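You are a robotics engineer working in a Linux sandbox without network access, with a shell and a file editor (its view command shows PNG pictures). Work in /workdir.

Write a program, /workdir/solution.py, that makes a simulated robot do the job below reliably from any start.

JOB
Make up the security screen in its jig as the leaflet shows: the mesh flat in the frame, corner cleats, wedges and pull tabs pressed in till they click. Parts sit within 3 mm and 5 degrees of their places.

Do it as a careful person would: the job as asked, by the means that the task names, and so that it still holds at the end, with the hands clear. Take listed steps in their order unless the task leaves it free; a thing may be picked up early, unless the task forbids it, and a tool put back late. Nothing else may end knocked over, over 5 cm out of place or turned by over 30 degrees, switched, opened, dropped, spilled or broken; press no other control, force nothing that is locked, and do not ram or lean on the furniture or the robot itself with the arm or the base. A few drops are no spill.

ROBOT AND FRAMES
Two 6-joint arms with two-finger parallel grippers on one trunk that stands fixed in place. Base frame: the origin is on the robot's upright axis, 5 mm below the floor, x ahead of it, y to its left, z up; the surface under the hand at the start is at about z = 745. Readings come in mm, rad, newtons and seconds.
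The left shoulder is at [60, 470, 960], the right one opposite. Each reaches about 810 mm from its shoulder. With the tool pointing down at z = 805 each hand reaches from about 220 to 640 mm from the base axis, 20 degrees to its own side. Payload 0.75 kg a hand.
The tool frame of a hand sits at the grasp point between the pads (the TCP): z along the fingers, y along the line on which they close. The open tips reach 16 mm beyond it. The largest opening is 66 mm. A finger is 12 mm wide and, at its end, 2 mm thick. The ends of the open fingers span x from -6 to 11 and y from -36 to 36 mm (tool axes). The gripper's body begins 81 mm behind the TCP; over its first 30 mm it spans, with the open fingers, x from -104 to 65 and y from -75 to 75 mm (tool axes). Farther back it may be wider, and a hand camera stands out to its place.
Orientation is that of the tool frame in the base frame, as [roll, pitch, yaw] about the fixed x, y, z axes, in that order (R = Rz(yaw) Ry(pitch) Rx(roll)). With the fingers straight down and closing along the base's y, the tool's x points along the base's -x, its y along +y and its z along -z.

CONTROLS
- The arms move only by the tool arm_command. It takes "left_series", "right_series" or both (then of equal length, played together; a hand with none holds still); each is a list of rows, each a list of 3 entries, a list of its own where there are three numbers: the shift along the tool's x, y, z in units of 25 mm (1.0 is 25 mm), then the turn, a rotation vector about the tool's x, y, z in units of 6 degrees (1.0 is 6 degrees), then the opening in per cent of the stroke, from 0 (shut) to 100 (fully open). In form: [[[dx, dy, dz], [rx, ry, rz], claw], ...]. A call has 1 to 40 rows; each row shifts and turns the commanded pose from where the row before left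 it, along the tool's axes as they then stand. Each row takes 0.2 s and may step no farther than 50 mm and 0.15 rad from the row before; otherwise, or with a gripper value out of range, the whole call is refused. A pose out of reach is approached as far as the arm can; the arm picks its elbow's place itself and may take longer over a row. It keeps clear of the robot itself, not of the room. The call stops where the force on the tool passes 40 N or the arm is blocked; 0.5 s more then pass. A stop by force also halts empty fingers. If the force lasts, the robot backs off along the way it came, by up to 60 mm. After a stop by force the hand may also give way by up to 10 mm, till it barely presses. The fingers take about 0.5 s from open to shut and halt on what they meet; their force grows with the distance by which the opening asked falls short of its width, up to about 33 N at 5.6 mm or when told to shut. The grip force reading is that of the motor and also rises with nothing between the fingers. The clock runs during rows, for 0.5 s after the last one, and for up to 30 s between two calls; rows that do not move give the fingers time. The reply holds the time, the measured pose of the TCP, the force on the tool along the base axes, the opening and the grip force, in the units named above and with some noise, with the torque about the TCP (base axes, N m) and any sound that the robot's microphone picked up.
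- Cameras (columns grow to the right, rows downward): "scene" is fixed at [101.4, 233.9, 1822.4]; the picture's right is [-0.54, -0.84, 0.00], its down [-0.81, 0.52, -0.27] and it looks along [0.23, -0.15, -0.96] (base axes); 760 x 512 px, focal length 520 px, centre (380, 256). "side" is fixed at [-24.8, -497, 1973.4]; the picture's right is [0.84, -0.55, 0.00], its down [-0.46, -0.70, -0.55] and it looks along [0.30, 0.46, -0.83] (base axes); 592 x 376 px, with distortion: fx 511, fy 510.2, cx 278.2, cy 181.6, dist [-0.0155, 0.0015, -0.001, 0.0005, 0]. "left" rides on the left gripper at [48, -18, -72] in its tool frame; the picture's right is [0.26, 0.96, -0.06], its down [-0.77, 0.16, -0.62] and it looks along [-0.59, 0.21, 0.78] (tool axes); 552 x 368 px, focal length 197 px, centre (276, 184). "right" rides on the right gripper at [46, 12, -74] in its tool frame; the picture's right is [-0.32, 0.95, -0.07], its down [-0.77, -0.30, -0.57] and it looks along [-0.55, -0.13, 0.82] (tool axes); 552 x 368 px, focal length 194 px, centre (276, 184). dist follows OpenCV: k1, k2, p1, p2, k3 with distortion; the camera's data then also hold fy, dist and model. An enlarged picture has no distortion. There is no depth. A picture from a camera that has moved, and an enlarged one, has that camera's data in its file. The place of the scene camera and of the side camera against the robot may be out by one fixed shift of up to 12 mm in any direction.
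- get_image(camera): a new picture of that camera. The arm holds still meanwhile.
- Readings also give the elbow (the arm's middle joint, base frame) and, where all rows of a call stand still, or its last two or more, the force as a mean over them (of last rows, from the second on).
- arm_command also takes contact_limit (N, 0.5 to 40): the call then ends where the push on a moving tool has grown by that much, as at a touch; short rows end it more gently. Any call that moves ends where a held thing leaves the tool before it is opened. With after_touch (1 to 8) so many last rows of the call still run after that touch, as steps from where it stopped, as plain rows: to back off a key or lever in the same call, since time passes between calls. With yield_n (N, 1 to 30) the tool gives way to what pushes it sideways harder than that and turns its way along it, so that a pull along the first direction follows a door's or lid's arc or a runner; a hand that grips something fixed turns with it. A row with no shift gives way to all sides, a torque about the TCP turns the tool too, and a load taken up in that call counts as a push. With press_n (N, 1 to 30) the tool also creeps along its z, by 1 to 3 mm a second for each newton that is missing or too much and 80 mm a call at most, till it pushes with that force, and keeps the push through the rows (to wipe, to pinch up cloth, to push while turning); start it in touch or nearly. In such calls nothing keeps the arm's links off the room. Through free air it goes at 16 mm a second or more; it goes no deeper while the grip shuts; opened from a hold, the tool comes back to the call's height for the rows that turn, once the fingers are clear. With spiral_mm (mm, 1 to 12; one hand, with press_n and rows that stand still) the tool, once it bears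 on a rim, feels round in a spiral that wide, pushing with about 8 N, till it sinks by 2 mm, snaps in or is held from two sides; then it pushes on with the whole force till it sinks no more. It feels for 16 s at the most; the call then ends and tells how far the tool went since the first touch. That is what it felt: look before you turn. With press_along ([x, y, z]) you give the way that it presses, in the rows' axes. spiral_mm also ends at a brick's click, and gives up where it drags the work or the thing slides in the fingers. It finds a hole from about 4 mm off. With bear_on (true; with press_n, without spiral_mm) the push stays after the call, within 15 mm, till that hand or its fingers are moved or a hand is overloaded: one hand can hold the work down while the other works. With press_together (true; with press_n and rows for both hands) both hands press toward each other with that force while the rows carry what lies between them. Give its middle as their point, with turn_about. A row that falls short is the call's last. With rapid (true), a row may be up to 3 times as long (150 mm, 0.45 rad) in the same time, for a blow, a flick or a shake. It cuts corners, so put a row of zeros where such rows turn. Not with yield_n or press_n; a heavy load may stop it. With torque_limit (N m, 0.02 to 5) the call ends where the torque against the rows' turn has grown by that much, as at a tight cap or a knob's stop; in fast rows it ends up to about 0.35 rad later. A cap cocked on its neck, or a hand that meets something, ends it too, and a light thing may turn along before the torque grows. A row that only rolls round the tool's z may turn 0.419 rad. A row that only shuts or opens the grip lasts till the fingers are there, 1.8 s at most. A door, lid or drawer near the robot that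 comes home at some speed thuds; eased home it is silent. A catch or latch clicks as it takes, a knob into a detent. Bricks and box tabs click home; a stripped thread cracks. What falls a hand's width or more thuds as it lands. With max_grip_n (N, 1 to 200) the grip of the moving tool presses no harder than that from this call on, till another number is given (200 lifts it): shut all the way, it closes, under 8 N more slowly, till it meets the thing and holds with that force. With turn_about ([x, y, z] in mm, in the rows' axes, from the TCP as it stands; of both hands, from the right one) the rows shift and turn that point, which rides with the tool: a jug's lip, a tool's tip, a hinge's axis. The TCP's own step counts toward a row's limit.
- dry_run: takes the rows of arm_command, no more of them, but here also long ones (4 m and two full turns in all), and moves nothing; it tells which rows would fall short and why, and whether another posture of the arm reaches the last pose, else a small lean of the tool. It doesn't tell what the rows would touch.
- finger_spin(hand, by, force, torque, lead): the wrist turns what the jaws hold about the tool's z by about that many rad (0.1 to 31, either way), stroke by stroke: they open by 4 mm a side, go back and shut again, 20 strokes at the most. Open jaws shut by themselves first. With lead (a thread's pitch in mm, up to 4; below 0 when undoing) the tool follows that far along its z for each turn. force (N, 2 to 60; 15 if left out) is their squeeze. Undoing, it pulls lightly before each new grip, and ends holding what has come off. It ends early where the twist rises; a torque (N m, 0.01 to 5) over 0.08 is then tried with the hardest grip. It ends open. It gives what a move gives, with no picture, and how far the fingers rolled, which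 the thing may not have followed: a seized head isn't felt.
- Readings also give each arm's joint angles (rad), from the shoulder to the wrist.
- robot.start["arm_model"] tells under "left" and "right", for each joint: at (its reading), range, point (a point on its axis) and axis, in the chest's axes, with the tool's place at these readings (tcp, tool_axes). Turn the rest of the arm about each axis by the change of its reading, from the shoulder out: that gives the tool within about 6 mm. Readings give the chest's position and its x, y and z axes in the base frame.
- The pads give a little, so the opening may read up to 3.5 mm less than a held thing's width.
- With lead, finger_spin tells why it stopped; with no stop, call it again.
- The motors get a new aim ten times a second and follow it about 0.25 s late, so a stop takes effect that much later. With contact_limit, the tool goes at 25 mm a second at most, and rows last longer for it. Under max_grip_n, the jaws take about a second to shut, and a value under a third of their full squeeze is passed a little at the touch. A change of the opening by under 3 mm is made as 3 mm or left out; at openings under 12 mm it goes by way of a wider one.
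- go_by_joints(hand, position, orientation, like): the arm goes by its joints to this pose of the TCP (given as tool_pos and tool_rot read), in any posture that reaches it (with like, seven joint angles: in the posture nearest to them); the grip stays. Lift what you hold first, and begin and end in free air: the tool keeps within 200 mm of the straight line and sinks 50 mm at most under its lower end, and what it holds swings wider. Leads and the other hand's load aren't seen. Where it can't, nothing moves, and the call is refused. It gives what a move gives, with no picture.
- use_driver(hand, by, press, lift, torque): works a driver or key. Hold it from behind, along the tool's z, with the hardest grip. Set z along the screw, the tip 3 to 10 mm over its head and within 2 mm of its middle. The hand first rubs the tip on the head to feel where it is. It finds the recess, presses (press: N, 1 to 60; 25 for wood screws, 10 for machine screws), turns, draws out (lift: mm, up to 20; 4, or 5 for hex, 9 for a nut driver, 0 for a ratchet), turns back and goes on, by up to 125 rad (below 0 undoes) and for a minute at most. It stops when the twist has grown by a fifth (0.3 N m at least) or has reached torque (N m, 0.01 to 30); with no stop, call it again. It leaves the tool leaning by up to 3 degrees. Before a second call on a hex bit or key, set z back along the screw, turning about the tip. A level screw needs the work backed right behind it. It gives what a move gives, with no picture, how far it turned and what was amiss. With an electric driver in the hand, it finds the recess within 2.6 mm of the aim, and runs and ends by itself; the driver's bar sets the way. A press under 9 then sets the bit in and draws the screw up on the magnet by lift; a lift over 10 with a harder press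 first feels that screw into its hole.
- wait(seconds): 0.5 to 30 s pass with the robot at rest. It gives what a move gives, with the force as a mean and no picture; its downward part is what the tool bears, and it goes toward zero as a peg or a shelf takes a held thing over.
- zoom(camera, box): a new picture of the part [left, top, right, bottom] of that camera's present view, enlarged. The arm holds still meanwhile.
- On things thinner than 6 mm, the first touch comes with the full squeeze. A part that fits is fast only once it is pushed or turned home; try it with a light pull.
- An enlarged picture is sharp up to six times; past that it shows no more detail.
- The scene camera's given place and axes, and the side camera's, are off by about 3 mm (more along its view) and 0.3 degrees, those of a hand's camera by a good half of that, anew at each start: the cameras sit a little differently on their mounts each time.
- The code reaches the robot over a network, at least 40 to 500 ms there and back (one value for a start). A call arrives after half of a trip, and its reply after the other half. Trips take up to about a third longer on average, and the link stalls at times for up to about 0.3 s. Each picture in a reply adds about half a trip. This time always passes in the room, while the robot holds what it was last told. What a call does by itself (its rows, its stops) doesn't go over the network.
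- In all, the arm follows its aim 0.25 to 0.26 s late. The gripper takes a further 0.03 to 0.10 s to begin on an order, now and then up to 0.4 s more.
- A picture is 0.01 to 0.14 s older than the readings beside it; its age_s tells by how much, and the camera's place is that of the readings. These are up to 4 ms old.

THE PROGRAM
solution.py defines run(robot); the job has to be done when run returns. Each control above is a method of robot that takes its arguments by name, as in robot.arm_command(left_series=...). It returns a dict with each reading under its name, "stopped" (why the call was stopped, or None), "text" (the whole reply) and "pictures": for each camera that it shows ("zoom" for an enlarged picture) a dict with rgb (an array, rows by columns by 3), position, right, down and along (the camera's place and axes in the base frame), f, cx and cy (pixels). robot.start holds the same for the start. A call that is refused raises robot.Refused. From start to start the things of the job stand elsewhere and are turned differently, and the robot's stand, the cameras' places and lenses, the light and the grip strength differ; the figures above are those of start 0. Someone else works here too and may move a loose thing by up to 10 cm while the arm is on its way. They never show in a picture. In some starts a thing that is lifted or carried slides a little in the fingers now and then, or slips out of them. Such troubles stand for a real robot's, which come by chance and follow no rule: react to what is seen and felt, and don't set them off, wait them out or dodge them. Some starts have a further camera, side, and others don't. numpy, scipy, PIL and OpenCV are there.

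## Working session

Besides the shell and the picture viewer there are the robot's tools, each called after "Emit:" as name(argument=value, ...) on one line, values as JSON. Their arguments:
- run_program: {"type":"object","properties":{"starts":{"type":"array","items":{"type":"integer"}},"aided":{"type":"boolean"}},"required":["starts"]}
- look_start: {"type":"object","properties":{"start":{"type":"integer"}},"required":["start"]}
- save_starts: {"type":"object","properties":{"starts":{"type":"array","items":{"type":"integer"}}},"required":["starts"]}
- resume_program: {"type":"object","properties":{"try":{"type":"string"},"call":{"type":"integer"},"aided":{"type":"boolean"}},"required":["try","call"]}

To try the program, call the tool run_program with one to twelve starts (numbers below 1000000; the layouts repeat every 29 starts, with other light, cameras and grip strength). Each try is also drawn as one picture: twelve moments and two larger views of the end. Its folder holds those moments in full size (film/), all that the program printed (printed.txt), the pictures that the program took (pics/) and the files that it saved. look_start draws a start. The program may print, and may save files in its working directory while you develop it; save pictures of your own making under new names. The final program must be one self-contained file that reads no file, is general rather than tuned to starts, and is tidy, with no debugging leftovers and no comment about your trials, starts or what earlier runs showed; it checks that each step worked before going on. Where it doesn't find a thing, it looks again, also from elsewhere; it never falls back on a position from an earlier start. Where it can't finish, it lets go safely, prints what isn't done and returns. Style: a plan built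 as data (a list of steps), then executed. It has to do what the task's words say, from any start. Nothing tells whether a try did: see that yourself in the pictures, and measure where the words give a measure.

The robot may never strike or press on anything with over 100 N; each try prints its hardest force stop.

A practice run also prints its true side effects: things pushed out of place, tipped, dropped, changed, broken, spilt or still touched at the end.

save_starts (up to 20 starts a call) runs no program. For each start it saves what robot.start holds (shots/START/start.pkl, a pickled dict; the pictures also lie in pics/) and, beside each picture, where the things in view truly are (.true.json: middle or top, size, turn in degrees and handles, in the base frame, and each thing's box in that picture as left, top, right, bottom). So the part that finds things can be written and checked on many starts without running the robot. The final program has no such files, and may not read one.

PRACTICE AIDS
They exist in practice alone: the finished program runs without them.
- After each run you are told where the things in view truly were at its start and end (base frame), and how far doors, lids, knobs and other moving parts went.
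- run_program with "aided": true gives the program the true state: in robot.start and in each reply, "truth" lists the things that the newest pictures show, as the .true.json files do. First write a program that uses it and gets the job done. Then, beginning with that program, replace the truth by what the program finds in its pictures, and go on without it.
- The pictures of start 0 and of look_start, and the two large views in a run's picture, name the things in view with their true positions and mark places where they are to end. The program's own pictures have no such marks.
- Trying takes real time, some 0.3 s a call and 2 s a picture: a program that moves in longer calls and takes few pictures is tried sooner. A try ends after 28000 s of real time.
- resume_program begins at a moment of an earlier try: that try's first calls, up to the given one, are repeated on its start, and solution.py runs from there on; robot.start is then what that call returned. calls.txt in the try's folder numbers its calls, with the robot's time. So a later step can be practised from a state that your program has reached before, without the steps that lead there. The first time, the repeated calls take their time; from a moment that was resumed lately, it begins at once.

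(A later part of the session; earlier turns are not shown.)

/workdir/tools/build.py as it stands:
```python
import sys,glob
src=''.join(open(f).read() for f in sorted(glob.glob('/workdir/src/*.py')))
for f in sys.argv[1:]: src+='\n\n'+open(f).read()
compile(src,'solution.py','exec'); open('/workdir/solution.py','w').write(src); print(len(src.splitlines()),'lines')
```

```bash
cd /workdir && cat src/g_plan.py; python3 tools/build.py; cp solution.py /tmp/solution_040.py; rm -rf /tmp/src_040; cp -r src /tmp/src_040; tail -5 solution.py
```

```text
# ---------------------------------------------------------------- choosing grips, ways and resting places

# pose: of the tool in the part's frame; opening: before the fingers shut; depth: of the fingertips below the top;
# dig: how much lower the hand is sent, so that a fingertip bears on what the part lies on;
# takes: the pose unrolled, and rolled only so far that both fingers still meet the part;
# steeper: how much steeper than usual the hand stays as it takes and lays the mesh, to keep clear of things behind it.
Grip = namedtuple('Grip', 'pose width opening depth cost dig takes steeper', defaults=(0.0, None, (0.0, 0.0)))
Hold = namedtuple('Hold', 'cost arm grip pose')
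Move = namedtuple('Move', 'cost arm thing grip goal manner')
COST = operator.attrgetter('cost')
RELAY_COST = 2.0
BITE, STEEP, SLOPE, STEEPER = 14.0, 40 * DEG, 17 * DEG, np.array([0, 7, 14, 21]) * DEG
GAPES = (28.0, 23.0, 18.0, 13.0)
# Ways through the air, the plainest first: the height at the ends, and how far the arm is raised and folded midway.
ARCHES = ((55, 0, 0), (85, 0, 0), (55, 0.15, 0), (130, 0, 0), (55, 0, 0.25), (85, 0, 0.25), (130, 0, 0.25),
          (85, 0.22, 0), (55, 0, 0.5), (85, 0, 0.5), (130, 0, 0.5), (85, 0.22, 0.25), (130, 0.3, 0),
          (130, 0.5, 0), (130, 0.7, 0))
WEDGE_SPOTS = {'long wedge': (0, 25, 55, 70, 90, 103.5), 'short wedge': (0, 12, 25, 45, 57)}  # The last is the end.
# To right a wedge: its roll as it lies and as it is let go, the tool's roll, and the grip's place, width, room and dig.
WEDGE_ROLLS = ((49, 0, 35, (-1.6, 3.0), 16, 11, 3.4), (90, 58, 0, (-3.5, 11.3), 8, 7, 1.0), (180, 130, 0, (0, 8.3), 6, 7, 1.0))


def both_ways(*values):
    return (0, *(way * value for value in values for way in SIDES))


def pinches(spots, width, depth, rolls=(0,), yaw=0.0, leans=both_ways(10, 20, 28, 35, 41, 46, 50), room=11.0,
            spare=0.0, dig=0.0, most_roll=15):
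    """Grips across a part; a spot is the point between the fingertips, at their least height, with its cost."""
    grips, mild = [], rolls[0] + np.clip(np.subtract(rolls, rolls[0]), -15, most_roll)
    turns = np.array([[turn(yaw * Z) @ turn(roll * DEG * X) for roll in angles] for angles in (rolls, mild)])
    for (*spot, cost), lean, flip in itertools.product(spots, leans, (0, np.pi)):
        poses = shift(spot) @ turns @ turn(lean * DEG * Y) @ turn(flip * Z) @ DOWN @ shift(-TIP)
        poses[..., 2, 3] += np.maximum(width / 2 * np.abs(turns[..., 2, 1]), spare) + 5 * np.sin(abs(lean) * DEG)
        camera_low = max(0, -poses[0, 0, 2, 0])
        cost += (lean / 45) ** 2 + 2 * camera_low ** 2
        grips += [Grip(pose, width, width + room, depth, cost + abs(roll) / 6, dig, (poses[0, 0], take))
                  for pose, take, roll in zip(*poses, rolls)]
    return grips


def spots_along(offsets, y, z, lever):
    return [(way * x, y, z, (x / lever) ** 2) for x in offsets for way in SIDES[:1 + bool(x)]]


def near_an_end(grips, half):
    """Makes those grips on a wedge dearer in which the hand's camera does not see an end from close by."""
    ends = [max(apply(inv(grip.pose), [(half, 0, 15), (-half, 0, 15)]).tolist()) - HAND_CAMERA for grip in grips]
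    return [grip._replace(cost=grip.cost + 1.5 * (np.arctan2(x, z) > 2 * DEG)) for grip, (x, _, z) in zip(grips, ends)]


@functools.lru_cache(maxsize=None)
def upright_grips(name, scale):
    """The grips on a part that stands as it does in the screen."""
    if 'bar' in name:
        offsets = scale * np.array((0, 20, 38, 52, 64, 75) if 'long' in name else (0, 14, 30, 46))
        grips = pinches(spots_along(offsets, BAR_WIDTH / 2 * scale, 1.2, 42), BAR_WIDTH * scale, 12 * scale,
                        (*both_ways(6, 11, 15), -20, -25, -31), spare=0.8, most_roll=11)
        return [grip._replace(cost=grip.cost + 45 * grip.pose[2, 1] ** 4) for grip in grips]
    rolls = both_ways(7, 14)
    if 'wedge' in name:
        *offsets, half = scale * np.array(WEDGE_SPOTS[name])
        grips = pinches(spots_along(offsets, 0, 6.8 * scale, 70), 16 * scale, 8 * scale, both_ways(7, 14, 20, 25),
                        spare=0.5, dig=1.5)
        return near_an_end([grip._replace(cost=grip.cost + 45 * grip.pose[2, 1] ** 2) for grip in grips], half)
    if name == 'cleat':
        spots = [(x * scale, 7.75 * scale, 7.6 * scale, ((x - 22) / 25) ** 2) for x in (25, 33, 41)]
        return [grip for legs, yaw in ((spots, 0), ([(y, x, z, cost) for x, y, z, cost in spots], np.pi / 2))
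                for grip in pinches(legs, 15 * scale, 8 * scale, rolls, yaw, spare=2.0)]
    return [grip for width, yaw, cost in ((7, 0, 0), (26, np.pi / 2, 0.3))
            for grip in pinches([(0, 0, 16 * scale, cost)], width * scale, 13 * scale, rolls, yaw)]


def toppled_grips(kind, pose, scale):
    """For a tab or wedge on its side: the face it lies on, grips to carry it, grips to roll it on, and how far to."""
    roll = np.arctan2(pose[2, 1], pose[2, 2]) / DEG
    if kind.name == 'tab':
        faces = (90, 0)
        sets = [pinches([(0, -aside * scale, 1.5, 0)], 26 * scale, 13 * scale, yaw=np.pi / 2, leans=leans, room=14)
                for aside, leans in ((10.5, (0, -15, -30)), (6.5, (-33, -38, -42, -46)))]
    else:
        *faces, tilt, place, width, room, dig = min(WEDGE_ROLLS, key=lambda row: abs(row[0] - roll))
        *offsets, half = scale * np.array(WEDGE_SPOTS[kind.name])
        spots = spots_along(offsets, *np.multiply(place, scale), 70 if width > 8 else 35)
        sets = [pinches(spots, width * scale, 18 - place[1], [angle], room=room, dig=dig) for angle in (0, tilt)]
        sets = [near_an_end(grips, half) if tilt else grips for grips in sets]
    before, after = rolled(*faces)
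    frame = inv(lying(kind.shape, before, 0, 0, 0, 0))
    sets = [[grip._replace(pose=frame @ grip.pose, takes=frame @ grip.takes) for grip in grips] for grips in sets]
    return before, *sets, after


def wide_grips(kind, pose):
    """For a part that lies awry: how to lay it down, and roomy grips from above at several depths."""
    roll = np.arctan2(pose[2, 1], pose[2, 2]) / DEG
    before, face = rolled(roll, roll - np.clip(roll, -33, 33) * (kind.tint != DIM))
    frame = lying(kind.shape, before, 0, 0, 0, 0)
    x, y, z = apply(frame, kind.shape.corners).max(0)
    offsets, width, yaw = ([0], 2 * x, np.pi / 2) if kind.name == 'tab' else (x * np.array((0, 0.25, 0.5, 0.75)), 2 * y, 0)
    spots = [(*spot, cost + spot[2] / 4) for height in (1, 4.5, 8) for *spot, cost in spots_along(offsets, 0, height, 50)]
    return face, [grip._replace(pose=inv(frame) @ grip.pose, cost=grip.cost + 30 / room, dig=-1.5)
                  for room in (24, 13) for grip in pinches(spots, width, z, (0, 12, -12), yaw, room=room)]


def top_spots(kind):
    """Where the fingertips may press on a part, with the costs."""
    x, y, z = kind.shape.high
    if kind.name == 'cleat':
        return [(x * a, y * b, z, 0) for a, b in ((0.18, 0.18), (0.6, 0.16), (0.16, 0.6))]
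    if kind.name == 'mesh':
        return [(a, b, z, (a * a + b * b) / 50 ** 2) for a in (0, 25, -25, 50, -50) for b in (0, 20, -20)]
    if 'bar' in kind.name:
        return [(*spot, cost + extra) for across, extra in ((0.5 * y, 0), (0.1 * y, 3), (0.79 * y, 3))
                for *spot, cost in spots_along((x - across - 6) * np.array((0, 0.45, 0.9)), across, z, 70)]
    return spots_along([0] if kind.name == 'tab' else x * np.array((0, 0.35, 0.7)), 0, z, 70)


def touches(spots, opening=0.0):
    """Ways to set the lowest corners of the fingertips down on the spots; shut fingers may also lean sideways."""
    grips = [grip for yaw in range(0, 180, 20) for grip in pinches(spots, 0.0, 0.0, yaw=yaw * DEG, room=opening)]
    grips += [grip._replace(cost=grip.cost - 3.5) for yaw in range(0, 360, 15) if not opening
              for grip in pinches(spots, 0.0, 0.0, (30, 37, 44, 50), yaw * DEG, [0], 0.0)]
    return [grip._replace(pose=shift(5 * np.sign(grip.pose[2, 0].round(3)) * grip.pose[:3, 0] * (1, 1, 0)) @ grip.pose,
                          dig=2.5) for grip in grips]


@functools.lru_cache(maxsize=None)
def sheet_grips(shape):
    """Grips on the faces of the mesh, best where it juts out farthest from its rest; over a cleat it's let go higher."""
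    (x, y, z), grips = shape.high, []
    shares, swings = both_ways(0.4, 0.62, 0.8), both_ways(18, 28, 36, 43, 50)
    spots = [(x, y * share, 180, 0) for share in shares] + [(x * share, y, 270, 3) for share in shares]
    for (*spot, inward, cost), swing, flip, way in itertools.product(spots, swings, SIDES, (0, np.pi)):
        pose = (turn(way * Z) @ shift(*spot, z / 2) @ turn((inward + swing) * DEG * Z) @ turn(np.pi / 2 * Y)
                @ turn(flip * np.pi / 2 * Z) @ shift(BITE * Z - TIP))
        cost += (inv(pose)[0, 3] / 60) ** 2 + (swing / 70) ** 2
        if (np.abs(apply(pose, TIP)[:2]) < (x - 7, y - 7)).all():
            grips += [Grip(pose, z, GAPES[0] + 16, 0.0, cost - dig / 9, dig) for dig in (0, -4.5, -9)]
    return grips


def sheet_path(body, grip, in_frame):
    """Tool poses from outside a lying sheet's edge to where the lower finger has tilted the sheet into the grip.

    The gripper is too broad to lie level this near the table, so it starts steeply and flattens as the edge rises.
    """
    flat = body.pose @ grip.pose
    edge, way = apply(flat, TIP - BITE * Z), unit(flat[:3, 2] * (1, 1, 0))
    beyond, axis = (corners_of(body) - edge) @ way, np.cross(Z, way)
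    steeper = grip.steeper[in_frame]
    lever, lift, slope, slant = ((beyond.max(), 13 - grip.dig, SLOPE + steeper, 0.0) if in_frame
                                 else (beyond.mean() + 45, 0.0, SLOPE, steeper))
    path = [shift((1 - share) * lift * Z) @ turn(share * slope * axis, edge + lever * way)
            @ turn(((1 - share) * (STEEP + steeper / 2) + share * slant) * axis, edge)
            @ shift((gape - grip.width) / 2 * Z) @ flat for share, gape in zip(np.linspace(0, 1, len(GAPES)), GAPES)]
    return [shift(-28 * way) @ path[0], *path]


def strain(arm, poses):
    """How awkward these tool poses are for the arm; infinite out of its reach, or with the gripper on the table."""
    joints = arm.calibration.joints(poses)
    room = np.ones((*joints.shape[:-1], 7))
    room[..., :6] = np.minimum(joints - JOINT_LOW, JOINT_HIGH - joints) / (0.4, 0.17, 0.45, 1.4, 0.25, 0.6)
    room[..., 6] = (poses[..., 2, :3] @ GRIPPER.corners.T).min(-1) + poses[..., 2, 3] > TABLE_HEIGHT + 6
    near = (room > 0.1).all(-1) & (poses[..., 0, 3] < 420)
    if near.any():
        room[near, 6] = (plinth_room(arm.side, joints[near]) - 3) / 20
    room = np.clip(room, 0.1, 1)
    return np.where((room > 0.1).all(-1), ((1 - room) ** 2 * (0.8 + 0.4 / room)).sum(-1), np.inf)


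def hand_fits(pose, opening, obstacles):
    """Whether the gripper keeps clear of the obstacles, and the fingers can shut without meeting one."""
    return (gap(Body(GRIPPER, pose), obstacles, 8.0) > 6.0
            and gap(Body(jaws_shape(round(opening)), pose), obstacles, 8.0) > -1.0)


def alike(kind, pose):
    """The poses that look the same as this one."""
    return [pose, pose @ HALF_TURN][:1 + kind.symmetric]


def cheapest(options):
    return min(filter(None, options), key=COST, default=None)


def wary(grips, shunned):
    """Makes those grips dearer that are like the ones that have given trouble."""
    return [grip._replace(cost=grip.cost + sum(stride(grip.pose, bad) < 90 for bad in shunned)) for grip in grips]


def as_taken(grip):
    return grip._replace(pose=grip.takes[-1])


def holds(arms, poses, grips, obstacles, room=1.0):
    """Yields the ways to hold a thing that has one of the poses, best first, with this much more opening."""
    found, table = [], np.array([grip.pose for grip in grips])
    for arm, pose in itertools.product(arms, poses) if grips else ():
        found += [Hold(cost + grip.cost, arm, grip, pose) for cost, grip in zip(strain(arm, pose @ table), grips)]
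    for hold in sorted(found, key=COST)[:400]:
        if hold.cost < np.inf and hand_fits(hold.pose @ hold.grip.pose, hold.grip.opening + room, obstacles):
            yield hold


def direct(bench, arm, thing, grips, seat):
    """The best move with which the arm takes the thing straight to its seat.

    A part turns flat to the pads anyway, so it is taken square if that can be done, and only tilted at its seat.
    """
    obstacles = bench.bodies(thing)
    costs = strain(arm, thing.pose @ np.vstack([grip.takes for grip in grips])).reshape(-1, 2) / 2 + (0, 0.7)
    grips = [grip._replace(cost=grip.cost + pair.min(), takes=[grip.takes[pair.argmin()]])
             for grip, pair in zip(grips, costs) if pair.min() < np.inf]
    return next((Move(cost, arm, thing, as_taken(grip), goal, 'seat')
                 for cost, _, grip, goal in holds([arm], alike(thing.kind, seat), grips, obstacles, -4.0)
                 if hand_fits(thing.pose @ as_taken(grip).pose, grip.opening + 1, obstacles)), None)


def relay(bench, arms, thing, grips, face, later, manner='relay'):
    """The best move that lays the thing down on the face, such that one of the later holds can take it there."""
    obstacles = bench.bodies(thing)
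    first = list(itertools.islice(holds(arms, [thing.pose], grips, obstacles), 240))
    first = first[:20] + first[20::5]
    places, crowding = bench.free_places(thing, face) if first and later else ([], [])
    if not len(places):
        return None
    costs = [np.array([hold.cost + strain(hold.arm, places @ hold.grip.pose) / 2 for hold in group])
             for group in (first, later)]
    if manner == 'tumble':
        costs[0] += [strain(hold.arm, places @ shift((0, 42, 20) @ face[:3, :3]) @ hold.grip.pose) / 2 for hold in first]
    bounds, best = crowding + costs[0].min(0) + costs[1].min(0), None

    def fitting(group, column, place):
        order = [k for k in np.argsort(column)[:8] if column[k] < np.inf]
        return next(((column[k], group[k]) for k in order
                     if hand_fits(place @ group[k].grip.pose, group[k].grip.opening + 3, obstacles)), (np.inf, None))

    for k in np.argsort(bounds)[:600]:
        if bounds[k] + RELAY_COST + 0.2 > (best.cost if best else 1e9):
            break
        (cost, hold), (more, _) = (fitting(group, table[:, k], places[k]) for group, table in zip((first, later), costs))
        cost += more + crowding[k] + RELAY_COST
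        if cost < (best.cost if best else np.inf):
            best = Move(cost, hold.arm, thing, hold.grip, places[k], manner)
    return best


def put_aside(bench, move):
    """A move that ends this one by laying its thing down wherever that is easy."""
    _, arm, thing, grip, *_ = move
    face = min(thing.kind.faces, key=lambda face: np.linalg.norm((face - arm.pose @ arm.load_in_tool)[2, :3]))
    places, crowding = bench.free_places(thing, face)
    costs = crowding + strain(arm, places @ inv(arm.load_in_tool)) if len(places) else []
    for k in np.argsort(costs)[:300]:
        if costs[k] < np.inf and hand_fits(places[k] @ inv(arm.load_in_tool), grip.opening, bench.bodies(thing)):
            return move._replace(goal=places[k])
    raise Trouble(f'there is no room for the {thing.kind.name}')


def haul(bench, arms, thing, grips, onward=0.0):
    """The best move that drags the thing by its top to where it is easier to take, at this cost from there on."""
    def awkwardness(pose):
        later = next(holds([hold.arm], [pose], grips[::3], obstacles, 5.0), None)
        return later.cost if later else 15 + abs(np.linalg.norm((pose[:3, 3] - SHOULDERS[hold.arm.side])[:2]) - 450) / 30

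    obstacles, shape, spots, frame = bench.bodies(thing), thing.kind.shape, top_spots(thing.kind), np.eye(4)
    if thing.pose[2, 2] < 0.95:
        spots = spots_along(shape.high[0] * np.array((0, 0.4, 0.8)), 0, corners_of(thing.body)[:, 2].max() - 1.5, 70)
        frame = inv(thing.pose) @ shift(thing.middle * (1, 1, 0)) @ turn(heading(thing.pose) * Z)
    tops = [grip._replace(pose=frame @ grip.pose) for grip in touches(spots)]
    hold = next(holds(arms, [thing.pose], tops, obstacles), None)
    if not hold:
        return None
    fixed = bench.bodies(*(other for other in bench.things if not other.seated and other.kind.name not in UNDRAWN))
    moves, present, margin = [], awkwardness(thing.pose), min(bench.from_edge(thing.middle), 50)
    for angle in range(0, 360, 30):
        way, cost = turn(angle * DEG * Z)[:3, 0], hold.cost + 2 * RELAY_COST + onward
        for length in range(15, 100, 15):
            goal = shift(length * way) @ thing.pose
            if (gap(Body(shape, shift(3 * Z) @ goal), fixed) < 2 or bench.from_edge(thing.middle + length * way) < margin
                    or strain(hold.arm, goal @ hold.grip.pose) == np.inf or not hand_fits(goal @ hold.grip.pose, 0, fixed)):
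                break
            cost += 0.1 + 4 * (gap(Body(shape, shift(3 * Z) @ goal), obstacles) < 2)
            then = awkwardness(goal) if length in (15, 30, 60, 90) else np.inf
            if then < present - 0.3:
                moves.append(Move(cost + then, hold.arm, thing, hold.grip, goal, 'haul'))
    return cheapest(moves)


def clearing(bench, arms, shape, seat):
    """A move that draws the mesh back on its rest, if it juts out over the way into this seat."""
    for mesh in bench.loose('mesh'):
        if min(gap(Body(shape, shift(height * Z) @ seat), [mesh.body]) for height in (0, 8)) < 7:
            hold = next(holds(arms, [mesh.pose], touches(top_spots(mesh.kind)[:1], 45), bench.bodies(mesh)), None)
            away = shift(16 * unit((mesh.pose - seat)[:3, 3] * (1, 1, 0)))
            return hold and Move(hold.cost, hold.arm, mesh, hold.grip, away @ mesh.pose, 'haul')
    return None


def part_move(bench, arms, things, seat, shunned):
    """The best move that takes one of the things to the seat, or nearer to that; None if there is none."""
    def options(thing):
        """Yields the thing's moves, the more roundabout ones later."""
        if thing.pose[2, 2] > 0.85 or kind.tint != DIM:
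            yield cheapest(direct(bench, arm, thing, grips, seat) for arm in arms)
            yield relay(bench, arms, thing, takes, np.eye(4), seating)
            yield haul(bench, arms, thing, takes, seating[0].cost) if thing.pose[2, 2] > 0.95 else rescue(thing)
            return
        thing.pose = max(alike(kind, thing.pose), key=lambda pose: pose[2, 1])
        face, carrying, rolling, next_face = toppled_grips(kind, thing.pose, bench.scale)
        last_roll = rolling and next_face[2, 2] > 0.9
        at_once = last_roll and kind.name != 'tab'
        yield cheapest(direct(bench, arm, thing, wary(rolling, shunned), seat) for arm in arms if at_once)
        yield relay(bench, arms, thing, wary(rolling, shunned), next_face,
                    *((seating, 'relay') if last_roll else (rolling_on(next_face), 'tumble')))
        worthwhile = not moves or kind.name == 'tab' and not thing.handled
        yield worthwhile and relay(bench, arms, thing, wary(carrying, shunned), face, rolling_on(face))

    def rolling_on(pose):
        """The holds that roll a thing on after it has been let go in this pose and has sunk onto a face."""
        face, _, rolling, _ = toppled_grips(kind, pose, bench.scale)
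        return [Hold(grip.cost + RELAY_COST, arm, grip._replace(pose=inv(pose) @ face @ grip.pose), None)
                for arm in arms for grip in rolling]

    def rescue(thing):
        face, wide = wide_grips(kind, thing.pose)
        again = [Hold(grip.cost, arm, grip, None) for arm in arms for grip in sorted(wide, key=COST)[:2]]
        return relay(bench, arms, thing, wary(wide, shunned), face, again, 'rescue')

    kind, moves = things[0].kind, []
    urgent = (cheapest(rescue(thing) for thing in things if thing.unclear)
              or len(shunned) < 3 and clearing(bench, arms, kind.shape, seat))
    if urgent:
        return urgent
    grips = wary(upright_grips(kind.name, bench.scale), shunned)
    seating = list(itertools.islice(holds(arms, alike(kind, seat), grips, bench.bodies(*things), -4.0), 120))
    if not seating:
        return None
    takes = list(map(as_taken, grips))
    seating = [hold._replace(grip=as_taken(hold.grip)) for hold in seating[:20] + seating[20::5]]
    for detours, found in enumerate(zip(*map(options, things)), 1):
        moves += filter(None, found)
        if moves and cheapest(moves).cost < seating[0].cost + detours * (RELAY_COST + 0.8):
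            break
    return (cheapest(moves) or cheapest(map(rescue, things))
            or cheapest(haul(bench, arms, thing, wide_grips(kind, thing.pose)[1]) for thing in things))


def sheet_move(bench, arms, things, seat, shunned):
    """The best move that takes the mesh to its seat; None if there is none."""
    def approach(arm, grip, body, in_frame):
        """The cost, extra steepness and last pose of the best path to where the sheet lies."""
        paths = np.array([sheet_path(body, grip._replace(steeper=(extra, extra)), in_frame) for extra in STEEPER])
        costs = strain(arm, paths.reshape(-1, 4, 4)).reshape(len(paths), -1).max(1) + STEEPER / (18 * DEG)
        opening = GAPES[0] if in_frame else grip.opening
        return next(((costs[k], STEEPER[k], paths[k, -1]) for k in np.argsort(costs) if costs[k] < np.inf
                     and all(hand_fits(pose, opening, bench.bodies(thing)) for pose in paths[k])), None)

    (thing,), best = things, None
    for grip, arm in itertools.product(sorted(wary(sheet_grips(thing.kind.shape), shunned), key=COST), arms):
        taking = (not best or grip.cost < best.cost) and approach(arm, grip, thing.body, False)
        for goal in alike(thing.kind, seat) if taking else ():
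            laying = approach(arm, grip, Body(thing.kind.shape, goal), True)
            if laying:
                costs, steeper, ends = map(np.array, zip(taking, laying))
                sway = np.linalg.norm((arm.calibration.tool(arm.joints_for(ends).mean(0)) - ends.mean(0))[2, :3])
                cost = grip.cost + costs.sum() + 20 * sway ** 2
                best = cheapest([best, Move(cost, arm, thing, grip._replace(steeper=tuple(steeper)), goal, 'spread')])
    return best


def attitude(move):
    """The goal of the load, tilted as little as the arm's reach asks for, given how it now sits in the fingers."""
    _, arm, thing, grip, goal, _ = move
    tip, corners = apply(goal @ inv(arm.load_in_tool), TIP), apply(goal, thing.kind.shape.corners)
    tip[2] = corners[:, 2].min()
    angles, axes = both_ways(0.4, 1.2, 2.9, 5, 7.5, 10, 13, 16, 20, 24, 28, 33), DEG * turn(heading(goal) * Z)[:3, :2]
    tilts = np.array([turn(axes @ pair, tip) for pair in itertools.product(angles, angles)])
    tilts = tilts[strain(arm, tilts @ goal @ inv(arm.load_in_tool)) < min(strain(arm, goal @ grip.pose), 2.5) + 2]
    if not len(tilts):
        raise Trouble(f'the arm cannot get the {thing.kind.name} there as it is held')
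    tilt = min(tilts, key=lambda tilt: np.ptp((apply(tilt, corners) - corners)[:, 2]))
    return shift((corners.min(0) - apply(tilt, corners).min(0)) * Z) @ tilt @ goal


def viewpoint(arm, point, height):
    """A tool pose this high above the point from which the hand's camera sees it."""
    x, y = (point - SHOULDERS[arm.side])[:2]
    out = np.clip(np.hypot(x, y) + 20, 250, 600)
    return (shift(*SHOULDERS[arm.side][:2], point[2] + height) @ turn(np.arctan2(y, x) * Z) @ shift(out * X)
            @ turn(-max(out - 520, 0) / 400 * Y) @ DOWN)


def route(arm, goal, obstacles):
    """The lowest way through the air to above the goal, as legs for the arm."""
    carried = [Body(GRIPPER, np.eye(4)), Body(finger_shape(round(max(arm.width, arm.opening))), np.eye(4))]
    carried += [Body(arm.load.kind.shape, arm.load_in_tool)] if arm.load else []

    def lowest(pose):
        return min(apply(pose, corners_of(body))[:, 2].min() for body in carried) - TABLE_HEIGHT

    def room(pose):
        return min(lowest(pose) - 15, *(gap(Body(shape, pose @ place), obstacles) for shape, place in carried))

    trials = []
    for rank, (height, hump, fold) in enumerate(ARCHES):
        up, over = (arm.joints_for(shift(max(height - lowest(pose), 0) * Z) @ pose) for pose in (arm.pose, goal))
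        middle = np.clip((up + over) / 2 + (0, -0.6 * fold - hump, fold, 0, -0.4 * fold, 0), JOINT_LOW, JOINT_HIGH)
        samples = np.vstack([np.linspace(up, middle, 8), np.linspace(middle, over, 8)[1:]])
        least = min(plinth_room(arm.side, samples).min() + 10, *(room(arm.calibration.tool(joints)) for joints in samples))
        trials.append((min(least, 15) - 0.4 * rank, up, middle, over))
        if least > 15:
            break
    _, up, middle, over = max(trials, key=lambda trial: trial[0])
    return [(up, Arm.BRISK), (middle, Arm.FAST), (over, Arm.FAST)]
2417 lines
        print(f'Giving up: {trouble}.')
    with contextlib.suppress(Trouble, robot.Refused):
        fitter.free_hands()
        fitter.clear_view()
    print('Not done: ' + ', '.join(step.title for step in PLAN[done:]) if PLAN[done:] else 'The screen is made up.')
```

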